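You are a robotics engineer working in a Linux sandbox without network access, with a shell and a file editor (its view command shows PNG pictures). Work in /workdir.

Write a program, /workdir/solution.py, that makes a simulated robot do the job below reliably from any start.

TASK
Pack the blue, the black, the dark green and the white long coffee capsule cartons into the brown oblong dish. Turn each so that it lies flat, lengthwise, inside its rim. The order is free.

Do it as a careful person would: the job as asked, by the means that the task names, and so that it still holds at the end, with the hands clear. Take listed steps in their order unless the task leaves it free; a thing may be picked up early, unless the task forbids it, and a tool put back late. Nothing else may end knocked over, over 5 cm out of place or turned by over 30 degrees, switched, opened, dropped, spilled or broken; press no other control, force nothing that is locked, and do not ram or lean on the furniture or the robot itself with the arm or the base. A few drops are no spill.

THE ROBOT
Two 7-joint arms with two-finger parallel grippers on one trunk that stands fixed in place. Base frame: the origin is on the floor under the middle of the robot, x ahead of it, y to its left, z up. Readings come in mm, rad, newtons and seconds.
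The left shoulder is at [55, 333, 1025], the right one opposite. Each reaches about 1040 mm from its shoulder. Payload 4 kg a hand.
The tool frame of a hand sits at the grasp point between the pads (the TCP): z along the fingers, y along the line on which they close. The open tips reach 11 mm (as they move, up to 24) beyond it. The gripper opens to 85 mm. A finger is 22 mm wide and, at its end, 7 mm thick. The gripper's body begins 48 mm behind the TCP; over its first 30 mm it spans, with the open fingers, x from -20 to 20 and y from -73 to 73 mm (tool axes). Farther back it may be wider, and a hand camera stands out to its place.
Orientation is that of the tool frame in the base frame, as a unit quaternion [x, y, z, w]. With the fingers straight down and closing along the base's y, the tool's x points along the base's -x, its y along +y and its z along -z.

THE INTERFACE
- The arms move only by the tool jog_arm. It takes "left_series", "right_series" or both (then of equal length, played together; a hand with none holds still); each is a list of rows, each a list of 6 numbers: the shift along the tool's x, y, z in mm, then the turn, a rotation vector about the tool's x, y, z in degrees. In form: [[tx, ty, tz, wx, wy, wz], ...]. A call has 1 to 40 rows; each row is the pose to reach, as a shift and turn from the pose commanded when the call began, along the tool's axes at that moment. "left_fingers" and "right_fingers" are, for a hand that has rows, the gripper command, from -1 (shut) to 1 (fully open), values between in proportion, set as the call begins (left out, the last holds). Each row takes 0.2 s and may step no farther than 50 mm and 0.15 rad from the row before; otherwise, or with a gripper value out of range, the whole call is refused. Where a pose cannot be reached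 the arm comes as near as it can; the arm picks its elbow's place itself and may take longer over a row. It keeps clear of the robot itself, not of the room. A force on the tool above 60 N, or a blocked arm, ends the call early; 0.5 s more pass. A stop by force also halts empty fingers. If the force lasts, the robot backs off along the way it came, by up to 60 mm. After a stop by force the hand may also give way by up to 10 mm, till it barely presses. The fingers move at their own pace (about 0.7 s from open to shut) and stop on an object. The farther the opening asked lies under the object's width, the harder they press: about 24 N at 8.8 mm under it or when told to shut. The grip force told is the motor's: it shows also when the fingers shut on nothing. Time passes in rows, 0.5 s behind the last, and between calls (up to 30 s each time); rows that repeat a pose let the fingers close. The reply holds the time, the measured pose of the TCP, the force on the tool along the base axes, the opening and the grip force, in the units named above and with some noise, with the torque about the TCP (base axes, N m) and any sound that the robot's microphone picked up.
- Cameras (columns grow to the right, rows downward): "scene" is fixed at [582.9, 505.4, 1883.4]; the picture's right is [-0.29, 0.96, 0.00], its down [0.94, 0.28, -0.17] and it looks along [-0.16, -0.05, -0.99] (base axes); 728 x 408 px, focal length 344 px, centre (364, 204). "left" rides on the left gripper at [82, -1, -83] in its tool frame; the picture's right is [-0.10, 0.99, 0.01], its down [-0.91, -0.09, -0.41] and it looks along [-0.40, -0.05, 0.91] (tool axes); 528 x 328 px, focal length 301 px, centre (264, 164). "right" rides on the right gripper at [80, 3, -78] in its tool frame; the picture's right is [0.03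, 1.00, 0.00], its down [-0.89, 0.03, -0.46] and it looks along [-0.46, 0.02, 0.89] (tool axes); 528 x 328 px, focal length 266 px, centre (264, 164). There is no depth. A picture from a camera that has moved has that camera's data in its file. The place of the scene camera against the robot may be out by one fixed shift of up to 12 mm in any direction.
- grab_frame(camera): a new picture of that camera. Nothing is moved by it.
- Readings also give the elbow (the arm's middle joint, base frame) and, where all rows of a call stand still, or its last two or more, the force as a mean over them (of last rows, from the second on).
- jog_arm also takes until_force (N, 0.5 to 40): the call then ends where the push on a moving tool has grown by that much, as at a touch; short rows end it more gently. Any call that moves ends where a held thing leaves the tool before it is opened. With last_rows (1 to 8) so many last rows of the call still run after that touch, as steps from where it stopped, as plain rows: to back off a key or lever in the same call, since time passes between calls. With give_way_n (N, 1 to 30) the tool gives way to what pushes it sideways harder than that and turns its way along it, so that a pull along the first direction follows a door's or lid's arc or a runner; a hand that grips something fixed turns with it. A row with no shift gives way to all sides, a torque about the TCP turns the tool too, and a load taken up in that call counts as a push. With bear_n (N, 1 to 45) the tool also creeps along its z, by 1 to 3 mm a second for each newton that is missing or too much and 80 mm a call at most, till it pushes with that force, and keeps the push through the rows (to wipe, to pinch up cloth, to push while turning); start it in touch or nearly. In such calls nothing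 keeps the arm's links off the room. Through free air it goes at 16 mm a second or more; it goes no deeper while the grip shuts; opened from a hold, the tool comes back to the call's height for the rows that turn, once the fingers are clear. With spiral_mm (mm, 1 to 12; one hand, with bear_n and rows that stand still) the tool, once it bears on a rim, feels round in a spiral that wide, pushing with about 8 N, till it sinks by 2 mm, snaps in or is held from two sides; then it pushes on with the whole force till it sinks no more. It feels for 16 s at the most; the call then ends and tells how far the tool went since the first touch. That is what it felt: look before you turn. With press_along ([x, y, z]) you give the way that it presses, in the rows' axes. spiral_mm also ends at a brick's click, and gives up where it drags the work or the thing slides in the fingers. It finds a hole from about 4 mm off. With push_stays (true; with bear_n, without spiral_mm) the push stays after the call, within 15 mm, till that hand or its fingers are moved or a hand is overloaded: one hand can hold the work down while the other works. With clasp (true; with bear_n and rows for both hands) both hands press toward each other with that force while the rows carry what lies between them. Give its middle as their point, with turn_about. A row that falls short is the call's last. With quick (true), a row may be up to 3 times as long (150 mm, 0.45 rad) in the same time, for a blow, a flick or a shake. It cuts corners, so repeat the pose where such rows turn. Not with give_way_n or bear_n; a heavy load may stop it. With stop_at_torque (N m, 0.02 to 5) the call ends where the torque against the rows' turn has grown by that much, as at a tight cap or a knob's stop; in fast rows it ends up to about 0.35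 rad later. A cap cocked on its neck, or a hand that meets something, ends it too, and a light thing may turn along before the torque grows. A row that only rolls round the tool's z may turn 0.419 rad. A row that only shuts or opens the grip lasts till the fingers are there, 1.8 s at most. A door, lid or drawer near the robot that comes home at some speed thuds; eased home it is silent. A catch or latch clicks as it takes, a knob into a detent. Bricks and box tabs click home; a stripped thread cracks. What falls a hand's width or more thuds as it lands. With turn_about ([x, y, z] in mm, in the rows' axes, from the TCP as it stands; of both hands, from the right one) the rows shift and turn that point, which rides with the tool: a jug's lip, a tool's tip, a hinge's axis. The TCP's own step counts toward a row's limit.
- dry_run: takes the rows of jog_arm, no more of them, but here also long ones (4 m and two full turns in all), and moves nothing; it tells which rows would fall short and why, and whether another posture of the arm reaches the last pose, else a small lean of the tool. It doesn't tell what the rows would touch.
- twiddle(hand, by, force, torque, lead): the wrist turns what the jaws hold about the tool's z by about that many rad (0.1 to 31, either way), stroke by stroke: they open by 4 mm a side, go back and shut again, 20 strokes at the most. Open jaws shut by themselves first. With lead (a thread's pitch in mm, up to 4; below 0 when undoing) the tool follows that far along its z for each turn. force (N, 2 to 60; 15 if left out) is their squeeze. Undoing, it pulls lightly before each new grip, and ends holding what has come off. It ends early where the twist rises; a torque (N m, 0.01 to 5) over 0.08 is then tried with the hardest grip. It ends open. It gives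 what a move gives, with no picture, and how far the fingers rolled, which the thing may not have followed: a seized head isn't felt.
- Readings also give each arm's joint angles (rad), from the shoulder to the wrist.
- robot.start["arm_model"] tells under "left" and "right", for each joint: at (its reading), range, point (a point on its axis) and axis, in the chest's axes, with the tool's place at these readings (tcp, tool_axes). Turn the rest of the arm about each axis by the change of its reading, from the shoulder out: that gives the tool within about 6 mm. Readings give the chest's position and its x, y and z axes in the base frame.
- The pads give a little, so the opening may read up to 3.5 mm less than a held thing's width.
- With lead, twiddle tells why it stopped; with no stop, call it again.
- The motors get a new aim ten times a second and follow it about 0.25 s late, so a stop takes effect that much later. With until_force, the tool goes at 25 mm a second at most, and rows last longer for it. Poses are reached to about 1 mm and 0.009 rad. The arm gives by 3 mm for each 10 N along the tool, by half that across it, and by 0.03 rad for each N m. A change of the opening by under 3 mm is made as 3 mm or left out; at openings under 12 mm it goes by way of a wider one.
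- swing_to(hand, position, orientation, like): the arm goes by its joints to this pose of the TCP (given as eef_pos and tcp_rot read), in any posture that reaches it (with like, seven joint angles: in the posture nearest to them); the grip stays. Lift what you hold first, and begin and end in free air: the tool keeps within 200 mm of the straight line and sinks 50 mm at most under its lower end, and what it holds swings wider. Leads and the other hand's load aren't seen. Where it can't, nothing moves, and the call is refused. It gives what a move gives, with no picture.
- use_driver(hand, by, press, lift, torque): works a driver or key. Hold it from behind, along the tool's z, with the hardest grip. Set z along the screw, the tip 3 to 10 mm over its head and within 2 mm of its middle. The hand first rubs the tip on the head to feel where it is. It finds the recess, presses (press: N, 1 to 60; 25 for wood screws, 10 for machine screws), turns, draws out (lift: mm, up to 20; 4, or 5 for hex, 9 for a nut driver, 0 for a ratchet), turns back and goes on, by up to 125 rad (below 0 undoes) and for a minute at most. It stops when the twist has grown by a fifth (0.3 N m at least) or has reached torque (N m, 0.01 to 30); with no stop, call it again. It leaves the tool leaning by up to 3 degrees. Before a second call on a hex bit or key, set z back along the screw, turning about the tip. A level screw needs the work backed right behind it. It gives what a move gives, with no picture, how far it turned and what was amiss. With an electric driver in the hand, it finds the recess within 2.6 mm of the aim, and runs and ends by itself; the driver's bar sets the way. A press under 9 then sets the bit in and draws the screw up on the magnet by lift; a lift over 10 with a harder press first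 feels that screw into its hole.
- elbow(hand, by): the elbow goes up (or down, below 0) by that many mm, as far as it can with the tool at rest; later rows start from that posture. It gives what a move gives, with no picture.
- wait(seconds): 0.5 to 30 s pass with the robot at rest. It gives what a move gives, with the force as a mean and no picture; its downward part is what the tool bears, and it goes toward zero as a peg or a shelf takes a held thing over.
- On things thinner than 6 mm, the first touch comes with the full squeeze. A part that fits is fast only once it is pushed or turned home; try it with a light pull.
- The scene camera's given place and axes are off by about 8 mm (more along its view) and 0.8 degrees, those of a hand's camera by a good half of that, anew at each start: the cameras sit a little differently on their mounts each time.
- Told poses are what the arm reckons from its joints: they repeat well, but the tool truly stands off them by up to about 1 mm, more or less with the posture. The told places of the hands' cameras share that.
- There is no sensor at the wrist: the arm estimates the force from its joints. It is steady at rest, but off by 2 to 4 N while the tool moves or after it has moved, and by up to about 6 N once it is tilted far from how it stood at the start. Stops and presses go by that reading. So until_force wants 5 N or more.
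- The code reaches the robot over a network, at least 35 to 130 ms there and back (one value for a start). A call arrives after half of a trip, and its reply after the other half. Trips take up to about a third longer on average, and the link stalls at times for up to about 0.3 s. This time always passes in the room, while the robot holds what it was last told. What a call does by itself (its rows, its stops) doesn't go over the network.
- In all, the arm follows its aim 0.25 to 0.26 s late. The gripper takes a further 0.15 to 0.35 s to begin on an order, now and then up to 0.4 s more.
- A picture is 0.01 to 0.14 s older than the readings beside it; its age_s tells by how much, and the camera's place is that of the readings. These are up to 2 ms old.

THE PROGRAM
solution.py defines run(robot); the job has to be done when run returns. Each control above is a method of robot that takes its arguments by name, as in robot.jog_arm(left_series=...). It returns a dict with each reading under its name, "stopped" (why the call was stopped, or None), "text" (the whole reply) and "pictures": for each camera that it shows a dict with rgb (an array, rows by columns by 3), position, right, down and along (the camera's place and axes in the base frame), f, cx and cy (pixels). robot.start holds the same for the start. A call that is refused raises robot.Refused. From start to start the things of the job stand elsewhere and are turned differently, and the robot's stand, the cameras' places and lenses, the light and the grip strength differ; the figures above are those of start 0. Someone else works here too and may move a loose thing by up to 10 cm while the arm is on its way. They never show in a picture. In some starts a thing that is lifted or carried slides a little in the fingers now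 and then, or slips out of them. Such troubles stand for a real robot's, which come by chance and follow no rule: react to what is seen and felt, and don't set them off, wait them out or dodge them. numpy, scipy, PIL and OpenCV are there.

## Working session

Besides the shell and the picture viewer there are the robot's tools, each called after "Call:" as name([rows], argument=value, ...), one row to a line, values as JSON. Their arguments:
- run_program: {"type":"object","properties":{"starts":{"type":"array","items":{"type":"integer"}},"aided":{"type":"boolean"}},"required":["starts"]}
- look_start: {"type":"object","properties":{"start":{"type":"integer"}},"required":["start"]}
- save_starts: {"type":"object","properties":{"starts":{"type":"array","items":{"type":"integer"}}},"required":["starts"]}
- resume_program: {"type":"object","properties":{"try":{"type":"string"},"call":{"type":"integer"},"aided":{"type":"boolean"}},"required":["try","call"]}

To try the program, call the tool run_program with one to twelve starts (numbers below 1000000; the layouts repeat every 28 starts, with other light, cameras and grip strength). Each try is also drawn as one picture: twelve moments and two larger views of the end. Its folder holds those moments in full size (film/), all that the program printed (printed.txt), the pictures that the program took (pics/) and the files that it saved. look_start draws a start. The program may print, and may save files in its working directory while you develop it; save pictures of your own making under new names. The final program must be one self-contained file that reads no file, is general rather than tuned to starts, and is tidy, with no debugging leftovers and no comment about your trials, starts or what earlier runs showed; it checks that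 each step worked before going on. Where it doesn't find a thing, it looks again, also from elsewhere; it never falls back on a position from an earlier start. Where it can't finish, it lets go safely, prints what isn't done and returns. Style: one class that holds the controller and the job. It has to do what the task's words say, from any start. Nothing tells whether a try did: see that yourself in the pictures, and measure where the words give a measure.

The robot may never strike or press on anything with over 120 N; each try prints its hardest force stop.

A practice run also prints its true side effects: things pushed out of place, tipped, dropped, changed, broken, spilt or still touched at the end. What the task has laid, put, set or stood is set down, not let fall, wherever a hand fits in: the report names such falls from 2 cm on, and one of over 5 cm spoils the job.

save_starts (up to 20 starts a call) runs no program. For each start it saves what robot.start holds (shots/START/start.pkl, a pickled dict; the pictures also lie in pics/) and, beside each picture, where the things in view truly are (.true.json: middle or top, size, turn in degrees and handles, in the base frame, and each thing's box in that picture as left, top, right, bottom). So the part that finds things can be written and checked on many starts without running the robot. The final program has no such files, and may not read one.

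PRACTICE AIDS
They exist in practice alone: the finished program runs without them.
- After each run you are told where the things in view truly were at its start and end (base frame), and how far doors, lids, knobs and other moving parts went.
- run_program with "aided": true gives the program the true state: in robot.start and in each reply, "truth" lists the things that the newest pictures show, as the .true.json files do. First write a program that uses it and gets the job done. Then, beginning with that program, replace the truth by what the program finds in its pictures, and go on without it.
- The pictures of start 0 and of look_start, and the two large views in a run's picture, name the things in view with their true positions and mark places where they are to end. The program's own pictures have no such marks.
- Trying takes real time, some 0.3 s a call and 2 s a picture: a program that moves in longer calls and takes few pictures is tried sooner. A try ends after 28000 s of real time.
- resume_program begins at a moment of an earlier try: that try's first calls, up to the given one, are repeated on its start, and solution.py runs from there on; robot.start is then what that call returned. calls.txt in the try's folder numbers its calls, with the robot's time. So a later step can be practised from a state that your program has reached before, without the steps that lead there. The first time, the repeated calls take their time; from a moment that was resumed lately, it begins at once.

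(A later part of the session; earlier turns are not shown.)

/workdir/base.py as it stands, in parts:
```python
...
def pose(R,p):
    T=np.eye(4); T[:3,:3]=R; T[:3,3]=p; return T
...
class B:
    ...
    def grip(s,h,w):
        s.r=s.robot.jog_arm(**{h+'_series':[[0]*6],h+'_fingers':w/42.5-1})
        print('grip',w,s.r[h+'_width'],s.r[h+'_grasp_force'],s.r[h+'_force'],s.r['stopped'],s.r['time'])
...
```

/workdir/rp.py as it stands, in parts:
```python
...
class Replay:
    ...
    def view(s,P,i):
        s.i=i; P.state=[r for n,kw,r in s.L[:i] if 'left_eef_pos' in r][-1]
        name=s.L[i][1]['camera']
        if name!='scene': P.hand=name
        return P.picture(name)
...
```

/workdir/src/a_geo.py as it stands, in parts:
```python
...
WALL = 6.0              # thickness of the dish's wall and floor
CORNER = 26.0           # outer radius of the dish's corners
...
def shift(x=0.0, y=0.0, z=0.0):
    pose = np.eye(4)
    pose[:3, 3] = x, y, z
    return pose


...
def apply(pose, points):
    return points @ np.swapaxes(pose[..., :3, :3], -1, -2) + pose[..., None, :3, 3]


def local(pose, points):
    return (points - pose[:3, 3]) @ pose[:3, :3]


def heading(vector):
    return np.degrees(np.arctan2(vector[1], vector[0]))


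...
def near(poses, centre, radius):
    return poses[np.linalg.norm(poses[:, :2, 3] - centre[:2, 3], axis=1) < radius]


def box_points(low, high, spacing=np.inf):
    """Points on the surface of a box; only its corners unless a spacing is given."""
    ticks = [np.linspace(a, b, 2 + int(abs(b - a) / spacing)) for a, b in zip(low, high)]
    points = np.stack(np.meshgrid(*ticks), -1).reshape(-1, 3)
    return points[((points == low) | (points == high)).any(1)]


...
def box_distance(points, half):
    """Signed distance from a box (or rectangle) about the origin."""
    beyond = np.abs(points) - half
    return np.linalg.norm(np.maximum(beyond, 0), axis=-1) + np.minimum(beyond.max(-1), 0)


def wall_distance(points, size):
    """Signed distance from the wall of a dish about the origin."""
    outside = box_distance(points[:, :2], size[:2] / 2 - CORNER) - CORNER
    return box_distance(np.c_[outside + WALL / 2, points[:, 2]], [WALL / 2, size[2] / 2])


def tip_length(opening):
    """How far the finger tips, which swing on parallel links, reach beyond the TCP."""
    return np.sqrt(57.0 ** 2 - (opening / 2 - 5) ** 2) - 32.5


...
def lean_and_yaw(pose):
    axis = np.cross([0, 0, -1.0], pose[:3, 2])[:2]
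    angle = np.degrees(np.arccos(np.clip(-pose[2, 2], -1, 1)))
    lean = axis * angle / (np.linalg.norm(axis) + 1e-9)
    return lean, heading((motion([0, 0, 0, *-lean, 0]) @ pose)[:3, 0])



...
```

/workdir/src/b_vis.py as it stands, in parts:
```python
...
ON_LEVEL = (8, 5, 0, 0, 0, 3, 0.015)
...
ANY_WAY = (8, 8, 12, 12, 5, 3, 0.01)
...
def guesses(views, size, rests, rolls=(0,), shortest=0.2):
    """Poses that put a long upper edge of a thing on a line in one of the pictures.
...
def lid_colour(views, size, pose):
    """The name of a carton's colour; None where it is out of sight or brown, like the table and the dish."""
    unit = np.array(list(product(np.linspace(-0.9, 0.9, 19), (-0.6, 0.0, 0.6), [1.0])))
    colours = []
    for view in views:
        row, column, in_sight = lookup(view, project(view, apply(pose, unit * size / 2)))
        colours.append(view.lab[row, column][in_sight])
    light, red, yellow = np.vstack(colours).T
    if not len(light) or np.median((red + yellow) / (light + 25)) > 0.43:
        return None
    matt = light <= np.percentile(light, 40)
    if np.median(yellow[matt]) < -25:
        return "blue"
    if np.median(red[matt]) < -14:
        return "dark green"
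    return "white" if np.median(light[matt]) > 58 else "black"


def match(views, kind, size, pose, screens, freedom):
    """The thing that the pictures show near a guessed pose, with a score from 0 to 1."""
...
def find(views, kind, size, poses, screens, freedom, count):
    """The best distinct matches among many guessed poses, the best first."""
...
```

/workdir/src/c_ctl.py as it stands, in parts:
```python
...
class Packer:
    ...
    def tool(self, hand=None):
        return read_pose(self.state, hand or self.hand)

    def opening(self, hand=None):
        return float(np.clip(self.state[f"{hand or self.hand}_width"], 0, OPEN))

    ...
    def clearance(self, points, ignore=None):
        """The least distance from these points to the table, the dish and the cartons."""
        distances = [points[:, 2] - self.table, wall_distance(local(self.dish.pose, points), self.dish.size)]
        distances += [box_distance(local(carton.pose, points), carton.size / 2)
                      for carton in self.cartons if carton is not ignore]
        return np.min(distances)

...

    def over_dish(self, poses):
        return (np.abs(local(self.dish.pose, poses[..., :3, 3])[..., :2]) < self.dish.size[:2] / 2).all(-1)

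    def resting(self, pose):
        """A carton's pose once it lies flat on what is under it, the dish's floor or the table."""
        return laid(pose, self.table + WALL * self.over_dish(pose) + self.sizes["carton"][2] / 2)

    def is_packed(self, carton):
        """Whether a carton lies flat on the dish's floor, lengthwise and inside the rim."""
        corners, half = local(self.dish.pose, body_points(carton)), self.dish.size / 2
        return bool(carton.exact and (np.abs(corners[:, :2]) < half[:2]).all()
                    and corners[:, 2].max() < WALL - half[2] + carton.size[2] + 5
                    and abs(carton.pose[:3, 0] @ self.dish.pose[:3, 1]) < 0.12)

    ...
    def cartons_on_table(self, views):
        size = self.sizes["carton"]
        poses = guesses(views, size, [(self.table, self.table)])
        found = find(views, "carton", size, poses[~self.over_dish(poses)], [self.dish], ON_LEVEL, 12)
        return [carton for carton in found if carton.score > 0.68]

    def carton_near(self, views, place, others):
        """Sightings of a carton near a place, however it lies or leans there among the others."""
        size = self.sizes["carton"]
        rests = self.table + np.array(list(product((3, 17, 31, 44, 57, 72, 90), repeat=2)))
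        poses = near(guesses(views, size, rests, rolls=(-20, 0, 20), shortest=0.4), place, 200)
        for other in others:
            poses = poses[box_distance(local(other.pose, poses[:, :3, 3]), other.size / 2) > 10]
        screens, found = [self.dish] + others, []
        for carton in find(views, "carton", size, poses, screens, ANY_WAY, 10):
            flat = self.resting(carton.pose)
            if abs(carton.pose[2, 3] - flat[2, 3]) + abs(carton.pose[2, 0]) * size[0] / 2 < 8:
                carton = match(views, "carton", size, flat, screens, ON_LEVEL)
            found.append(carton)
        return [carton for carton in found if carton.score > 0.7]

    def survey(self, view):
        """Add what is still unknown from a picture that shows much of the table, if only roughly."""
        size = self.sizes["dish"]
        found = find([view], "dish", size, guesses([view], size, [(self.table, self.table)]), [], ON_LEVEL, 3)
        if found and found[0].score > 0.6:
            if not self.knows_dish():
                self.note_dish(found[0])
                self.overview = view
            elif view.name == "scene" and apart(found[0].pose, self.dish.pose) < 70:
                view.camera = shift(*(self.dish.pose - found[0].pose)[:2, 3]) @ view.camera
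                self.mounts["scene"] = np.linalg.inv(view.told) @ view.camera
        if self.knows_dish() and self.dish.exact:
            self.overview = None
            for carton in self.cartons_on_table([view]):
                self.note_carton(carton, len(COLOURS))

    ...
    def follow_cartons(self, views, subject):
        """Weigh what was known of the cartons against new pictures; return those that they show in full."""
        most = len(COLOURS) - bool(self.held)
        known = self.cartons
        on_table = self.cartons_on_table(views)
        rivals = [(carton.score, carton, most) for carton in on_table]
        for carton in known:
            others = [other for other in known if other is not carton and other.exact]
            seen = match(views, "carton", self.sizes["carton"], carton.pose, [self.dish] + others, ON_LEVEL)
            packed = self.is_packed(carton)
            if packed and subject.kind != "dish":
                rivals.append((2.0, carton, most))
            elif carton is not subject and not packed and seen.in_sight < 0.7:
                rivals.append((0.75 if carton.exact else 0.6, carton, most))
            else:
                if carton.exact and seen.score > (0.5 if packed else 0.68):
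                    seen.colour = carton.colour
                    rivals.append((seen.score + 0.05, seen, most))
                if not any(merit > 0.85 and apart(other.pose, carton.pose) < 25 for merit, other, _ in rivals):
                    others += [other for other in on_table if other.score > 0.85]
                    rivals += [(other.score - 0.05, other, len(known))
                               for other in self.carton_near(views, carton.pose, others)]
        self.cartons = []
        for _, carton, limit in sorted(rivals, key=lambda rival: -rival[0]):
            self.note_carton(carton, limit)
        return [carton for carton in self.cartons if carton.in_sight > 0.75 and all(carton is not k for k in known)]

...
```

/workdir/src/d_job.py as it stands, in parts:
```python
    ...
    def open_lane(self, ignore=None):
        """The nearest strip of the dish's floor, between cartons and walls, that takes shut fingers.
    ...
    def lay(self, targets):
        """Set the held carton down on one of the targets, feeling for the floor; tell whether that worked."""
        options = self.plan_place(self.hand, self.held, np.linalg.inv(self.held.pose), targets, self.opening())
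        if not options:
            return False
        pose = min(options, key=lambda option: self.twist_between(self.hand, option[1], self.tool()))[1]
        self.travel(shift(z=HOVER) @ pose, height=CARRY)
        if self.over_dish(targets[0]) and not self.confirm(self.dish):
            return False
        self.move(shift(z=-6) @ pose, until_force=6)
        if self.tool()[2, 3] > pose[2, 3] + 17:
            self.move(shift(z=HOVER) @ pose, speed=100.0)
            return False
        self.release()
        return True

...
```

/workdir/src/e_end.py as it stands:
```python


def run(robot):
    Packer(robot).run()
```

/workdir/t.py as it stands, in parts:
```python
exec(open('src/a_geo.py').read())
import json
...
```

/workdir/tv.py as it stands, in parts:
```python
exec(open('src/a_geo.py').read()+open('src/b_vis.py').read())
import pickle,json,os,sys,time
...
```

```bash
cd /workdir && python3 - <<'EOF'
s=open('src/a_geo.py').read()
a=s.index('def wall_distance'); b=s.index('def tip_length')
s=s[:a]+'''def dish_distance(points, size):
    """Signed distance from the wall and floor of a dish about the origin."""
    outside = box_distance(points[:, :2], size[:2] / 2 - CORNER) - CORNER
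    wall = box_distance(np.c_[outside + WALL / 2, points[:, 2]], [WALL / 2, size[2] / 2])
    return np.minimum(wall, np.maximum(outside, points[:, 2] + size[2] / 2 - WALL))


'''+s[b:]
open('src/a_geo.py','w').write(s)
s=open('src/d_job.py').read().replace('wall_distance','dish_distance'); open('src/d_job.py','w').write(s)
s=open('src/b_vis.py').read()
s=s.replace("np.median((red + yellow) / (light + 25)) > 0.43","np.percentile((red + yellow) / (light + 25), 80) > 0.43")
open('src/b_vis.py','w').write(s)
s=open('src/c_ctl.py').read().replace('wall_distance','dish_distance')
a=s.index('    def carton_near'); b=s.index('    def survey')
s=s[:a]+'''    def could_rest(self, carton, ignore):
        """Whether a carton pierces nothing and is borne up: both halves, or outside the dish at least one."""
        core = box_points(5 - carton.size / 2, carton.size / 2 - 5, 5.0)
        borne = [self.clearance(apply(shift(z=-13) @ carton.pose, core[end * core[:, 0] > 0]), ignore) < 0
                 for end in (-1, 1)]
        outside = not self.over_dish(apply(carton.pose, core)).any()
        return self.clearance(apply(carton.pose, core), ignore) > 0 and (any(borne) if outside else all(borne))

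    def strayed(self, views, missed, others):
        """Sightings of a carton near the place where it is missed, however it lies or leans among the others."""
        size = self.sizes["carton"]
        rests = self.table + np.array(list(product((3, 17, 31, 44, 57, 72, 90), repeat=2)))
        poses = near(guesses(views, size, rests, rolls=(-20, 0, 20), shortest=0.4), missed.pose, 200)
        for other in others:
            poses = poses[box_distance(local(other.pose, poses[:, :3, 3]), other.size / 2) > 10]
        screens, found = [self.dish] + others, []
        for carton in find(views, "carton", size, poses, screens, ANY_WAY, 20):
            flat = self.resting(carton.pose)
            if abs(carton.pose[2, 3] - flat[2, 3]) + abs(carton.pose[2, 0]) * size[0] / 2 < 10:
                carton = match(views, "carton", size, flat, screens, ON_LEVEL)
            if (carton.score > 0.7 and carton.colour not in [other.colour for other in others]
                    and self.could_rest(carton, missed)):
                found.append(carton)
        return found

'''+s[b:]
s=s.replace('''                    rivals += [(other.score - 0.05, other, len(known))
                               for other in self.carton_near(views, carton.pose, others)]''','''                    rivals += [(other.score - 0.07, other, len(known)) for other in self.strayed(views, carton, others)]''')
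s=s.replace('''    def over_dish(self, poses):
        return (np.abs(local(self.dish.pose, poses[..., :3, 3])[..., :2])''','''    def over_dish(self, points):
        return (np.abs(local(self.dish.pose, points)[..., :2])''')
s=s.replace("self.over_dish(pose)","self.over_dish(pose[:3, 3])").replace("self.over_dish(poses)","self.over_dish(poses[:, :3, 3])")
open('src/c_ctl.py','w').write(s)
s=open('src/d_job.py').read().replace("self.over_dish(targets[0])","self.over_dish(targets[0][:3, 3])"); open('src/d_job.py','w').write(s)
EOF
cat > src/y_log.py <<'EOF'


import pickle, time as _time, traceback
class Logged:
    def __init__(s,robot):
        s.robot=robot; s.start=robot.start; s.Refused=robot.Refused; s.truth=robot.start.get('truth'); s.log=[('start',{},robot.start)]
    def __getattr__(s,name):
        def call(**kw):
            r=getattr(s.robot,name)(**kw); s.log.append((name,kw,r))
            if 'truth' in r and name=='grab_frame': s.truth=r['truth']
            return r
        return call
def f0(a): return '['+' '.join('%.0f'%x for x in a)+']'
class Debug(Packer):
    out=None
    def say(s,*a): print('%6.1f #%d'%(s.state['time'],len(s.robot.log)-1),*a,file=s.out,flush=True)
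    def desc(s,c):
        o='%s%s%s y%.0f'%((c.colour or '-')[:3],'' if c.exact else '~',f0(c.pose[:3,3]),heading(c.pose[:3,0]))
        if c.pose[2,2]<.999: o+=' t%.0f'%np.degrees(np.arccos(c.pose[2,2]))
        o+=' s%.2f'%getattr(c,'score',0)
        tr=[np.add(x['top'],[0,0,21.5]) if c.kind=='dish' else x['centre'] for x in s.robot.truth or [] if ('top' in x if c.kind=='dish' else 'coffee' in x['name'])]
        if tr: o+=' e'+f0(min((local(c.pose,np.array(x)) for x in tr),key=np.linalg.norm))
        return o+('P' if c.kind=='carton' and s.is_packed(c) else '')
    def world(s): return ' | '.join(s.desc(c) for c in [s.dish]+s.cartons if c)
    def look(s,hand,thing,next_pose=None):
        r=super().look(hand,thing,next_pose); s.say('look',hand,thing.kind,s.world()); return r
    def survey(s,view):
        super().survey(view); s.say('survey',view.name,s.world())
    def strayed(s,views,missed,others):
        r=super().strayed(views,missed,others); s.say('  strayed',s.desc(missed),'->',' | '.join(s.desc(c) for c in r[:3])); return r
    def confirm(s,thing):
        r=super().confirm(thing)
        if not r: s.say('  UNCONFIRMED',s.desc(thing))
        return r
    def carry(s,p):
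        s.say('carry',p.hand,s.desc(p.carton),'cost %.1f'%p.cost,f0(p.grip[:3,3]),f0(lean_and_yaw(p.grip)[0]),'open %.0f'%p.opening,'' if s.over_dish(p.targets[0][:3,3]) else 'ASIDE'); super().carry(p)
    def drag(s,p):
        s.say('DRAG',s.desc(p.carton),f0(p.step),'cost %.1f'%p.cost); super().drag(p)
    def make_room(s):
        l=s.open_lane(); s.say('push',f0([l.low,l.high])); super().make_room()
    def release(s):
        P=s.tool()@s.held.pose; s.say('release dz %.1f open %.1f F %.0f'%((P-s.resting(P))[2,3],s.opening(),s.state[s.hand+'_grasp_force']),'' if s.state['stopped'] else 'NOSTOP'); super().release()
    def step(s):
        try: return super().step()
        except Exception as e:
            s.say('SETBACK',e,'/',(s.state['stopped'] or '')[:70],[l[:150] for l in s.state['text'].split('\n') if 'reach' in l or 'heard' in l]); raise
    def finish(s):
        super().finish(); s.say('END',s.world(),'cpu %.0f'%_time.process_time())
def run(robot):
    L=Logged(robot); Debug.out=open('debug.txt','w')
    try: Debug(L).run()
    finally: pickle.dump(L.log,open('log.pkl','wb'))
EOF
cat > build.sh <<'EOF'
#!/bin/sh
cd /workdir
if [ "$1" = final ]; then cat src/a_geo.py src/b_vis.py src/c_ctl.py src/d_job.py src/e_end.py > solution.py
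else cat src/a_geo.py src/b_vis.py src/c_ctl.py src/d_job.py src/y_log.py $1 > solution.py; fi
python3 -c "import solution"
EOF
chmod +x build.sh; ./build.sh; df -h . | tail -1
```

```text
/dev/vda        252G  2.1G   80G   3% /
```

Call:
run_program(starts=[20,5], aided=true)

```text
start 20: the program crashed; ended at 25 s after 11 calls; force stops 0; side effects: none; picture: runs/008_start20/film.png
truly, at the start (base frame, mm): coffee capsule box middle [214.0, 1002.0, 774.0], turned -97.0 degrees; gratin dish top [692.0, 802.0, 762.0], turned -45.0 degrees; coffee capsule box middle [437.0, 945.0, 774.0], turned 126.0 degrees; coffee capsule box middle [792.0, 392.0, 774.0], turned 125.0 degrees; coffee capsule box middle [961.0, 656.0, 774.0], turned -12.0 degrees
truly, at the end (base frame, mm): coffee capsule box middle [214.0, 1002.0, 774.0], turned -97.0 degrees; gratin dish top [692.0, 802.0, 762.0], turned -45.0 degrees; coffee capsule box middle [437.0, 945.0, 774.0], turned 126.0 degrees; coffee capsule box middle [792.0, 392.0, 774.0], turned 125.0 degrees; coffee capsule box middle [961.0, 656.0, 774.0], turned -12.0 degrees; gratin dish middle [692.0, 802.0, 784.0], turned -45.0 degrees
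Traceback (most recent call last):
  File "solution.py", line 1351, in run
    try: Debug(L).run()
         ~~~~~~~~~~~~^^
  File "solution.py", line 1291, in run
    if self.step():
       ~~~~~~~~~^^
  File "solution.py", line 1344, in step
    try: return super().step()
                ~~~~~~~~~~~~^^
  File "solution.py", line 1266, in step
    if self.slots(cartons[0]) or not self.lies_on_table(cartons[0]):
       ~~~~~~~~~~^^^^^^^^^^^^
  File "solution.py", line 945, in slots
    lane = self.open_lane(carton)
  File "solution.py", line 932, in open_lane
    inside = [carton for carton in self.cartons if carton is not ignore and self.over_dish(carton.pose)]
                                                                            ~~~~~~~~~~~~~~^^^^^^^^^^^^^
  File "solution.py", line 757, in over_dish
    return (np.abs(local(self.dish.pose, points)[..., :2]) < self.dish.size[:2] / 2).all(-1)
                   ~~~~~^^^^^^^^^^^^^^^^^^^^^^^^
  File "solution.py", line 78, in local
    return (points - pose[:3, 3]) @ pose[:3, :3]
            ~~~~~~~^~~~~~~~~~~~~
ValueError: operands could not be broadcast together with shapes (4,4) (3,)

start 5: the program crashed; ended at 21 s after 11 calls; force stops 0; side effects: none; picture: runs/008_start5/film.png
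truly, at the start (base frame, mm): coffee capsule box middle [988.0, -210.0, 786.0], turned 44.0 degrees; gratin dish top [850.0, 135.0, 774.0], turned -84.0 degrees; coffee capsule box middle [894.0, 415.0, 786.0], turned 1.0 degrees; coffee capsule box middle [792.0, -273.0, 786.0], turned 26.0 degrees; coffee capsule box middle [791.0, 431.0, 786.0], turned 161.0 degrees
truly, at the end (base frame, mm): coffee capsule box middle [988.0, -210.0, 786.0], turned 44.0 degrees; gratin dish top [850.0, 135.0, 774.0], turned -84.0 degrees; coffee capsule box middle [894.0, 415.0, 786.0], turned 1.0 degrees; coffee capsule box middle [792.0, -273.0, 786.0], turned 26.0 degrees; coffee capsule box middle [791.0, 431.0, 786.0], turned 161.0 degrees; gratin dish middle [850.0, 135.0, 796.0], turned -84.0 degrees
Traceback (most recent call last):
  File "solution.py", line 1351, in run
    try: Debug(L).run()
         ~~~~~~~~~~~~^^
  File "solution.py", line 1291, in run
    if self.step():
       ~~~~~~~~~^^
  File "solution.py", line 1344, in step
    try: return super().step()
                ~~~~~~~~~~~~^^
  File "solution.py", line 1266, in step
    if self.slots(cartons[0]) or not self.lies_on_table(cartons[0]):
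       ~~~~~~~~~~^^^^^^^^^^^^
  File "solution.py", line 945, in slots
    lane = self.open_lane(carton)
  File "solution.py", line 932, in open_lane
    inside = [carton for carton in self.cartons if carton is not ignore and self.over_dish(carton.pose)]
                                                                            ~~~~~~~~~~~~~~^^^^^^^^^^^^^
  File "solution.py", line 757, in over_dish
    return (np.abs(local(self.dish.pose, points)[..., :2]) < self.dish.size[:2] / 2).all(-1)
                   ~~~~~^^^^^^^^^^^^^^^^^^^^^^^^
  File "solution.py", line 78, in local
    return (points - pose[:3, 3]) @ pose[:3, :3]
            ~~~~~~~^~~~~~~~~~~~~
ValueError: operands could not be broadcast together with shapes (4,4) (3,)
```

```bash
cd /workdir && cat build.sh && wc -l src/* && cat src/a_geo.py
```

```text
#!/bin/sh
cd /workdir
if [ "$1" = final ]; then cat src/a_geo.py src/b_vis.py src/c_ctl.py src/d_job.py src/e_end.py > solution.py
else cat src/a_geo.py src/b_vis.py src/c_ctl.py src/d_job.py src/y_log.py $1 > solution.py; fi
python3 -c "import solution"
  179 src/a_geo.py
  317 src/b_vis.py
  427 src/c_ctl.py
  377 src/d_job.py
    4 src/e_end.py
   51 src/x_aided.py
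   25 src/x_drag.py
   52 src/y_log.py
 1432 total
"""Pack four long coffee capsule cartons into an oblong dish, flat and lengthwise.

Things are found by matching their outlines to edges in the pictures: roughly by the scene
camera, then exactly by a hand camera from several sides. The cartons are laid in one by one
and slid together in between, so that the fingers always have room to let go.

Lengths are in mm, angles in degrees, poses are 4 x 4 matrices in the base frame.
A thing's frame sits at its middle, with x along its length and z up.
"""
from contextlib import suppress
from itertools import cycle, product
from types import SimpleNamespace

import cv2
import numpy as np
from scipy.optimize import least_squares
from scipy.spatial.transform import Rotation

# Nominal measures: first guesses, refined from the pictures.
TABLE_HEIGHT = 760.0
SIZES = {"carton": (260.0, 36.0, 36.0), "dish": (300.0, 220.0, 55.0)}
WALL = 6.0              # thickness of the dish's wall and floor
CORNER = 26.0           # outer radius of the dish's corners
COLOURS = ("blue", "black", "dark green", "white")
HANDS = ("left", "right")
FINGER = 13.5           # thickness of a finger with its bracket
OPEN = 85.0             # full opening of a gripper
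SQUEEZE = 7.5           # the opening asked lies this far under a carton's width: a light grip
GAP = 24.0              # room left beside a carton for a finger that lets go
PUSH_GAP = 40.0         # room that shut fingers need to get beside a carton
APPROACH = 55.0         # the fingers come down beside a carton from this far
HOVER = 68.0            # a carton this far over its place clears the rim
CARRY = 155.0           # height over the table at which a carton is carried
CRUISE = 205.0          # height over the table that clears glasses, candlesticks and jugs
OVER_CHAIRS = 1100.0    # height of the TCP that clears the chairs' backs
DRAG = 60.0             # how far a carton that can't be gripped well is drawn over the table
MOST_STEPS = 70
MOST_SETBACKS = 20
DOWN = np.diag([1.0, -1.0, -1.0, 1.0])


# ---------------------------------------------------------------- geometry

def shift(x=0.0, y=0.0, z=0.0):
    pose = np.eye(4)
    pose[:3, 3] = x, y, z
    return pose


def turn(axis, angle):
    i, j = {"x": (1, 2), "y": (2, 0), "z": (0, 1)}[axis]
    cos, sin = np.cos(np.radians(angle)), np.sin(np.radians(angle))
    pose = np.eye(4)
    pose[[i, i, j, j], [i, j, i, j]] = cos, -sin, sin, cos
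    return pose


def motion(steps):
    """Poses from rows of a shift and a rotation vector."""
    steps = np.asarray(steps, float)
    poses = np.tile(np.eye(4), steps.shape[:-1] + (1, 1))
    poses[..., :3, :3] = Rotation.from_rotvec(steps[..., 3:], degrees=True).as_matrix()
    poses[..., :3, 3] = steps[..., :3]
    return poses


def step_between(start, end):
    """The shift and rotation vector that lead from one pose to another, in the first one's axes."""
    step = np.linalg.inv(start) @ end
    return np.r_[step[:3, 3], Rotation.from_matrix(step[:3, :3]).as_rotvec(degrees=True)]


def apply(pose, points):
    return points @ np.swapaxes(pose[..., :3, :3], -1, -2) + pose[..., None, :3, 3]


def local(pose, points):
    return (points - pose[:3, 3]) @ pose[:3, :3]


def heading(vector):
    return np.degrees(np.arctan2(vector[1], vector[0]))


def wrap(angle, period=360.0):
    return (angle + period / 2) % period - period / 2


def apart(one, other):
    return np.linalg.norm(one[:3, 3] - other[:3, 3])


def facing(pose, direction):
    """A thing's pose, turned end for end if its y axis points against a direction."""
    return pose if pose[:3, 1] @ direction >= 0 else pose @ turn("z", 180)


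def laid(pose, height):
    """A pose made level, at a height."""
    return shift(*pose[:2, 3], height) @ turn("z", heading(pose[:3, 0]))


def near(poses, centre, radius):
    return poses[np.linalg.norm(poses[:, :2, 3] - centre[:2, 3], axis=1) < radius]


def box_points(low, high, spacing=np.inf):
    """Points on the surface of a box; only its corners unless a spacing is given."""
    ticks = [np.linspace(a, b, 2 + int(abs(b - a) / spacing)) for a, b in zip(low, high)]
    points = np.stack(np.meshgrid(*ticks), -1).reshape(-1, 3)
    return points[((points == low) | (points == high)).any(1)]


def body_points(thing, margin=0.0, spacing=np.inf):
    """Points on the surface of a thing's box, grown by a margin."""
    return apply(thing.pose, box_points(-thing.size / 2 - margin, thing.size / 2 + margin, spacing))


def box_distance(points, half):
    """Signed distance from a box (or rectangle) about the origin."""
    beyond = np.abs(points) - half
    return np.linalg.norm(np.maximum(beyond, 0), axis=-1) + np.minimum(beyond.max(-1), 0)


def dish_distance(points, size):
    """Signed distance from the wall and floor of a dish about the origin."""
    outside = box_distance(points[:, :2], size[:2] / 2 - CORNER) - CORNER
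    wall = box_distance(np.c_[outside + WALL / 2, points[:, 2]], [WALL / 2, size[2] / 2])
    return np.minimum(wall, np.maximum(outside, points[:, 2] + size[2] / 2 - WALL))


def tip_length(opening):
    """How far the finger tips, which swing on parallel links, reach beyond the TCP."""
    return np.sqrt(57.0 ** 2 - (opening / 2 - 5) ** 2) - 32.5


def hand_boxes(opening):
    """The hand as boxes in the tool frame: first the eight of the fingers, then the rest."""
    gap, tip = opening / 2, tip_length(opening)
    finger = [(11, gap, gap + 7, tip - 38, tip),
              (8, gap + 7, gap + FINGER, tip - 42, tip - 8),
              (16, gap - 2, gap + 16, tip - 60, tip - 38),
              (12, gap + 10, gap + 36, tip - 70, tip - 43)]
    boxes = [((-x, side * inner, back), (x, side * outer, front))
             for side in (-1, 1) for x, inner, outer, back, front in finger]
    return boxes + [((-20, -73, -90), (20, 73, -48)), ((-38, -38, -150), (38, 38, -76)),
                    ((38, -30, -120), (105, 30, -70))]


def hand_points(opening):
    return np.vstack([box_points(low, high, 5.0 if k < 8 else 9.0)
                      for k, (low, high) in enumerate(hand_boxes(opening))])


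def hand_corners(opening):
    return np.vstack([box_points(low, high) for low, high in hand_boxes(opening)])


def tool_pose(position, lean, yaw):
    """A tool that points down, turned to a yaw and then leaned by a level rotation vector."""
    return motion([*position, *lean, 0.0]) @ turn("z", yaw) @ DOWN


def lean_and_yaw(pose):
    axis = np.cross([0, 0, -1.0], pose[:3, 2])[:2]
    angle = np.degrees(np.arccos(np.clip(-pose[2, 2], -1, 1)))
    lean = axis * angle / (np.linalg.norm(axis) + 1e-9)
    return lean, heading((motion([0, 0, 0, *-lean, 0]) @ pose)[:3, 0])



def read_pose(readings, hand):
    pose = shift(*readings[f"{hand}_eef_pos"])
    pose[:3, :3] = Rotation.from_quat(readings[f"{hand}_tcp_rot"]).as_matrix()
    return pose


def cheapest(plans):
    return min(filter(None, plans), key=lambda plan: plan.cost, default=None)
```

```bash
cd /workdir && cat src/b_vis.py
```

```text
# ---------------------------------------------------------------- vision

DIRECTIONS = 18         # edge directions that are told apart

# How freely a fit may change a thing: along its axes, about them, and its size as a share.
ON_LEVEL = (8, 5, 0, 0, 0, 3, 0.015)
ANY_LEVEL = (8, 8, 15, 0, 0, 3, 0.01)
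ANY_WAY = (8, 8, 12, 12, 5, 3, 0.01)
SLIGHTLY = (3, 3, 3, 3, 1, 1.5, 0)


def project(view, points):
    seen = local(view.camera, points)
    return seen[..., :2] * view.focal / np.maximum(seen[..., 2:], 1.0) + view.centre


def on_level(view, pixels, height):
    """Where the rays through these pixels meet a level plane."""
    rays = (pixels - view.centre) / view.focal @ view.camera[:3, :2].T + view.camera[:3, 2]
    eye = view.camera[:3, 3]
    return eye + rays * (height - eye[2]) / np.minimum(rays[..., 2:], -1e-3)


def lookup(view, pixels):
    """Row and column indices of the nearest pixels, and whether the view is free there."""
    index = np.rint(pixels).astype(int)
    inside = np.clip(index, 2, np.subtract(view.covered.shape[::-1], 3))
    row, column = inside[..., 1], inside[..., 0]
    return row, column, (inside == index).all(-1) & (view.covered[row, column] == 0)


def cover(view, points):
    """Mark what a convex body hides in a view."""
    points = points[local(view.camera, points)[:, 2] > 10]
    if len(points):
        hull = cv2.convexHull(np.rint(project(view, points)).astype(np.int32))
        cv2.fillConvexPoly(view.covered, hull, 1)
        cv2.polylines(view.covered, [hull], True, 1, 3 if view.name == "scene" else 9)


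def edge_maps(lab, spread):
    """For each direction, how surely (0 to 1) an edge runs that way near each pixel."""
    smooth = cv2.GaussianBlur(lab, (0, 0), 0.8)
    gx, gy = (cv2.Scharr(smooth, -1, *order) / 32 for order in ((1, 0), (0, 1)))
    cos = cv2.GaussianBlur((gy * gy - gx * gx).sum(2), (0, 0), 0.8)
    sin = cv2.GaussianBlur(-2 * (gx * gy).sum(2), (0, 0), 0.8)
    power = np.hypot(cos, sin)
    sure = power / (power + max(2.0, 8 * np.median(power)))
    sure *= power > 0.3 * cv2.dilate(power, np.ones((3, 3)))
    angle = np.degrees(np.arctan2(sin, cos)) / 2
    maps = []
    for k in range(DIRECTIONS):
        fitting = sure * np.exp(-(wrap(angle - k * 180 / DIRECTIONS, 180) / 16) ** 4)
        nearby = cv2.dilate(fitting, np.ones((spread, spread)))
        maps.append(np.maximum(fitting, 0.8 * nearby))
    return np.array(maps)


def direction_of(vectors):
    return np.rint(np.arctan2(vectors[..., 1], vectors[..., 0]) * DIRECTIONS / np.pi).astype(int) % DIRECTIONS


def line_segments(lab):
    detector = cv2.createLineSegmentDetector()
    found = [np.zeros((0, 2, 2))]
    for channel in (2.55 * lab[..., 0], 128 + 1.5 * lab[..., 1], 128 + 1.5 * lab[..., 2]):
        lines = detector.detect(np.clip(channel, 0, 255).astype(np.uint8))[0]
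        if lines is not None:
            found.append(lines.reshape(-1, 2, 2))
    return np.concatenate(found)


def make_outline(kind):
    """Points on the edges of a thing, in half sizes, with each one's direction and side.

    A carton shows its twelve edges; the dish shows its rim and the border of its floor."""
    spans = {"dish": ((0.8, 20), (0.74, 15)), "carton": ((0.96, 24), (0.6, 4), (0.5, 2))}[kind]
    rows = np.array([(*np.insert([float(first), second], axis, place), axis, (first > 0) + 2 * (axis > 0))
                     for axis, (span, count) in enumerate(spans)
                     for first, second, place in product((-1, 1), (-1, 1), np.linspace(-span, span, count))])
    unit, upper = rows[:, :3], rows[:, 2] == 1
    if kind == "dish":
        inset = np.where(upper[:, None], (WALL / 2, WALL / 2, 0.5), (WALL + 4, WALL + 4, WALL + 2))
        unit = unit * (1 - 2 * inset / SIZES[kind])
    return SimpleNamespace(unit=unit, upper=upper, along=np.eye(3)[rows[:, 3].astype(int)],
                           sides=np.eye(4)[rows[:, 4].astype(int)])


OUTLINES = {kind: make_outline(kind) for kind in SIZES}


def behind_box(points, eye, half):
    """Which points a box about the origin hides from the eye."""
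    ray = eye - points + 1e-9
    one, other = (-half - points) / ray, (half - points) / ray
    enter, leave = np.minimum(one, other).max(-1), np.maximum(one, other).min(-1)
    return (enter < leave) & (leave > 0) & (enter < 1)


def behind_dish(points, eye, half):
    """Which points the wall of a dish about the origin hides from the eye."""
    ray = eye - points
    at_rim = points + ray * (half[2] - points[..., 2:]) / ray[..., 2:]
    through_mouth = (np.abs(at_rim[..., :2]) < half[:2] - WALL - 1).all(-1)
    within = (np.abs(points[..., :2]) < half[:2]).all(-1)
    return behind_box(points, eye, half) & ~(within & through_mouth)


def outline_in(view, kind, size, poses, screens):
    """Pixels, directions and weights of an outline at several poses, and which points are in sight.

    The screens are other things that may hide it."""
    outline = OUTLINES[kind]
    eye = view.camera[:3, 3]
    points = apply(poses, outline.unit * size / 2)
    pixels = project(view, points)
    along = project(view, apply(poses, outline.unit * size / 2 + outline.along)) - pixels
    viewpoint = apply(np.linalg.inv(poses), eye[None])
    if kind == "carton":
        faces = ((viewpoint * outline.unit > size / 2) & (outline.along == 0)).sum(-1)
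        long_enough = np.linalg.norm(along, axis=-1) * (outline.along @ size) > 6
        weight = np.array([0.0, 1.0, 0.35])[faces] * long_enough
    else:
        weight = np.where(outline.upper, 1.0, 0.4 * ~behind_dish(outline.unit * size / 2, viewpoint, size / 2))
    in_sight = lookup(view, pixels)[2]
    for screen in screens:
        hides, margin = (behind_dish, 0.0) if screen.kind == "dish" else (behind_box, 2.0)
        in_sight &= ~hides(local(screen.pose, points), local(screen.pose, eye), screen.size / 2 - margin)
    return pixels, along, weight, in_sight


def support(views, kind, size, poses, screens):
    """For each pose, how well (0 to 1) edges bear out the outline and its weakest side, and the share in sight."""
    outline = OUTLINES[kind]
    borne, seen, unseen, share = 0.0, 1e-3, 1e-3, 0.0
    for view in views:
        pixels, along, weight, in_sight = outline_in(view, kind, size, poses, screens)
        row, column, _ = lookup(view, pixels)
        borne = borne + (view.edges[direction_of(along), row, column] * weight * in_sight) @ outline.sides
        seen = seen + (weight * in_sight) @ outline.sides
        unseen = unseen + (0.25 * weight * ~in_sight) @ outline.sides
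        share = np.maximum(share, in_sight[:, outline.upper].mean(1))
    by_side = (borne + 0.4 * unseen) / (seen + unseen)
    score = np.exp(np.log(by_side + 0.03) @ [0.32, 0.32, 0.18, 0.18])
    return score, np.where(seen > 1.5 * unseen, borne / seen, 1.0).min(1), share


def edge_points(view, kind, size, pose, screens, reach):
    """Points of an outline, each with the nearest clear edge within so many pixels across it.

    A carton's edge is a step in colour; the dish's rim is a light line."""
    pixels, along, weight, in_sight = (a[0] for a in outline_in(view, kind, size, pose[None], screens))
    scale = np.linalg.norm(along, axis=1, keepdims=True) + 1e-9
    along = along / scale
    normal = along[:, ::-1] * [1, -1]
    reach *= max(1.0, 300 / apart(view.camera, pose))
    offsets = np.arange(-reach - 1.0, reach + 1.1, 0.5)

    def profiles(aside):
        grid = ((pixels + aside * normal)[:, None, None] + normal[:, None, None] * offsets[:, None, None]
                + along[:, None, None] * np.arange(-2.0, 3.0)[:, None])
        strips = cv2.remap(view.lab, grid.reshape(len(grid), -1, 2).astype(np.float32), None,
                           cv2.INTER_CUBIC, borderMode=cv2.BORDER_REPLICATE)
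        return strips.reshape(*grid.shape[:3], 3).mean(2)

    if kind == "dish":
        one, other = (profiles(0) - profiles(side * np.maximum(2.0, 5 * scale)) for side in (-1, 1))
        contrast = np.sqrt(np.maximum((one * other).sum(-1), 0)) * ((one + other)[..., 0] > 0)
        weight = weight * OUTLINES[kind].upper
    else:
        contrast = np.linalg.norm(profiles(0.5) - profiles(-0.5), axis=-1)
    before, here, after, offsets = contrast[:, :-2], contrast[:, 1:-1], contrast[:, 2:], offsets[1:-1]
    merit = here * (here >= before) * (here > after) * np.exp(-(offsets / reach) ** 2)
    best = np.arange(len(merit)), merit.argmax(1)
    fraction = (after - before)[best] / np.maximum(4 * (2 * here - before - after)[best], 1e-6)
    found = pixels + normal * (offsets[best[1]] + fraction)[:, None]
    weight = weight * in_sight * (merit[best] > 1.0) * here[best] ** 2 / (here[best] ** 2 + 16)
    used = weight > 0.05
    return SimpleNamespace(view=view, unit=OUTLINES[kind].unit[used], pixels=found[used],
                           normal=normal[used], weight=weight[used], reach=reach)


def misfit(edges, size, pose):
    """Distances in pixels from an outline to the edges found for it."""
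    pixels = project(edges.view, apply(pose, edges.unit * size / 2))
    return ((pixels - edges.pixels) * edges.normal).sum(-1)


def snap(views, kind, size, pose, screens, freedom):
    """Pull a size and a pose onto the edges."""
    def varied(changes):
        changes = changes * (*freedom, freedom[-1])
        return size * (1 + changes[:, None, 6:] @ np.eye(3)[:2]), pose @ motion(changes[:, :6])

    change = np.zeros(8)
    for reach in (3.0, 2.0) if views[0].name == "scene" else (6.0, 4.0, 2.5):
        sizes, poses = varied(change[None])
        found = [edge_points(view, kind, sizes[0, 0], poses[0], screens, reach) for view in views]
        for _ in range(3):
            stiffness, pull = 4 * np.eye(8), 4 * change
            for edges in found:
                errors = misfit(edges, *varied(change + np.vstack([np.zeros(8), 0.01 * np.eye(8)])))
                slopes = (errors[1:] - errors[0]) / 0.01
                weighted = slopes * edges.weight / (1 + (2 * errors[0] / edges.reach) ** 2)
                stiffness, pull = stiffness + weighted @ slopes.T, pull + weighted @ errors[0]
            change = change - np.linalg.solve(stiffness, pull)
    sizes, poses = varied(change[None])
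    return sizes[0, 0], poses[0]


def guesses(views, size, rests, rolls=(0,), shortest=0.2):
    """Poses that put a long upper edge of a thing on a line in one of the pictures.

    Each rest is a pair of heights for the thing's underside, one at each end of the line."""
    length, width, height = size
    ends = np.concatenate([on_level(view, view.lines[:, None], np.add(rests, height)[..., None]).reshape(-1, 2, 3)
                           for view in views])
    span = np.linalg.norm(ends[:, 1] - ends[:, 0], axis=1, keepdims=True)
    slides = np.arange(-length / 2, length / 2, 4.0)
    fits = (span > shortest * length) & (span < 1.2 * length)
    line, slide = np.nonzero(fits & (abs(slides) < abs(length - span) / 2 + 10))
    along = (ends[line, 1] - ends[line, 0]) / span[line]
    across = np.cross([0, 0, 1.0], along) / np.linalg.norm(along[:, :2], axis=1, keepdims=True)
    middle = ends[line].mean(1) + slides[slide, None] * along
    edges = np.tile(np.eye(4), (len(line), 1, 1))
    edges[:, :3] = np.stack([along, across, np.cross(along, across), middle], -1)
    return np.concatenate([edges @ (turn("x", roll) @ shift(0, side * width / 2, -height / 2))
                           for roll, side in product(rolls, (-1, 1))])


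def lid_colour(views, size, pose):
    """The name of a carton's colour; None where it is out of sight or brown, like the table and the dish."""
    unit = np.array(list(product(np.linspace(-0.9, 0.9, 19), (-0.6, 0.0, 0.6), [1.0])))
    colours = []
    for view in views:
        row, column, in_sight = lookup(view, project(view, apply(pose, unit * size / 2)))
        colours.append(view.lab[row, column][in_sight])
    light, red, yellow = np.vstack(colours).T
    if not len(light) or np.percentile((red + yellow) / (light + 25), 80) > 0.43:
        return None
    matt = light <= np.percentile(light, 40)
    if np.median(yellow[matt]) < -25:
        return "blue"
    if np.median(red[matt]) < -14:
        return "dark green"
    return "white" if np.median(light[matt]) > 58 else "black"


def match(views, kind, size, pose, screens, freedom):
    """The thing that the pictures show near a guessed pose, with a score from 0 to 1."""
    size, pose = snap(views, kind, size, pose, screens, freedom)
    score, weakest_side, in_sight = (a[0] for a in support(views, kind, size, pose[None], screens))
    colour = lid_colour(views, size, pose) if kind == "carton" else "brown"
    return SimpleNamespace(kind=kind, colour=colour, size=size, pose=pose, score=score * (1.0 if colour else 0.6),
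                           weakest_side=weakest_side, in_sight=in_sight, exact=len(views) > 1)


def glance(views, size, poses):
    """A quick rating of many poses, by a few points on the four upper edges."""
    unit = np.array([(x, y, 1) for y in (-1, 1) for x in (-0.75, 0, 0.75)]
                    + [(x, y, 1) for x in (-1, 1) for y in (-0.5, 0, 0.5)])
    by_side = 0.1
    for view in views:
        pixels = project(view, apply(poses, unit * size / 2)).reshape(-1, 4, 3, 2)
        row, column, in_sight = lookup(view, pixels)
        evidence = view.edges[direction_of(pixels[:, :, 2:] - pixels[:, :, :1]), row, column]
        by_side = by_side + np.where(in_sight, evidence, 0.3) @ np.ones(3) / (3 * len(views))
    return by_side.prod(1)


def find(views, kind, size, poses, screens, freedom, count):
    """The best distinct matches among many guessed poses, the best first."""
    if not len(poses):
        return []
    ratings = np.concatenate([glance(views, size, part) for part in np.array_split(poses, 1 + len(poses) // 5000)])
    poses = poses[np.argsort(-ratings)[:3000]]
    scores, _, in_sight = support(views, kind, size, poses, screens)
    scores *= in_sight > 0.45
    matches = []
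    while len(matches) < count and len(poses) and scores.max() > 0.25:
        best = poses[scores.argmax()]
        matches.append(match(views, kind, size, best, screens, freedom))
        alike = ((np.abs(local(best, poses[:, :3, 3])) < [size[0] / 2, 10, 15]).all(1)
                 & (np.abs(poses[:, :3, 0] @ best[:3, 0]) > 0.98))
        poses, scores = poses[~alike], scores[~alike]
    return sorted(matches, key=lambda thing: -thing.score)


def adjust(views, sightings, height, leeway):
    """Fit one camera's error on its mount, and a level thing's size and pose, to all sightings of it.

    The middle of the thing lies at about the given height. The views take on the corrected camera poses."""
    first = sightings[0]
    spread = np.array([4, 4, 5, 0.5, 0.5, 0.5, 30, 30, leeway, 0, 0, 5, 0.015, 0.015, 0])

    def varied(change):
        mount, step, growth = np.split(change * spread, [6, 12])
        for view in views:
            view.camera = view.told @ motion(mount)
        pose = shift(z=height - first.pose[2, 3]) @ first.pose @ motion(step)
        return motion(mount), SIZES[first.kind] * (1 + growth), pose

    def residuals(change):
        _, size, pose = varied(change)
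        errors = np.concatenate([misfit(edges, size, pose) for edges in found])
        weights = np.concatenate([edges.weight for edges in found])
        return np.r_[np.sqrt(weights / 2) * errors / (1 + errors ** 2) ** 0.25, change]

    found = [edge_points(view, first.kind, seen.size, facing(seen.pose, first.pose[:3, 1]), [], 2.5)
             for view, seen in zip(views, sightings)]
    change = least_squares(residuals, np.zeros(len(spread))).x
    for reach in (3.0, 2.5):
        found = [edge_points(view, first.kind, *varied(change)[1:], [], reach) for view in views]
        change = least_squares(residuals, change).x
    return varied(change)
```

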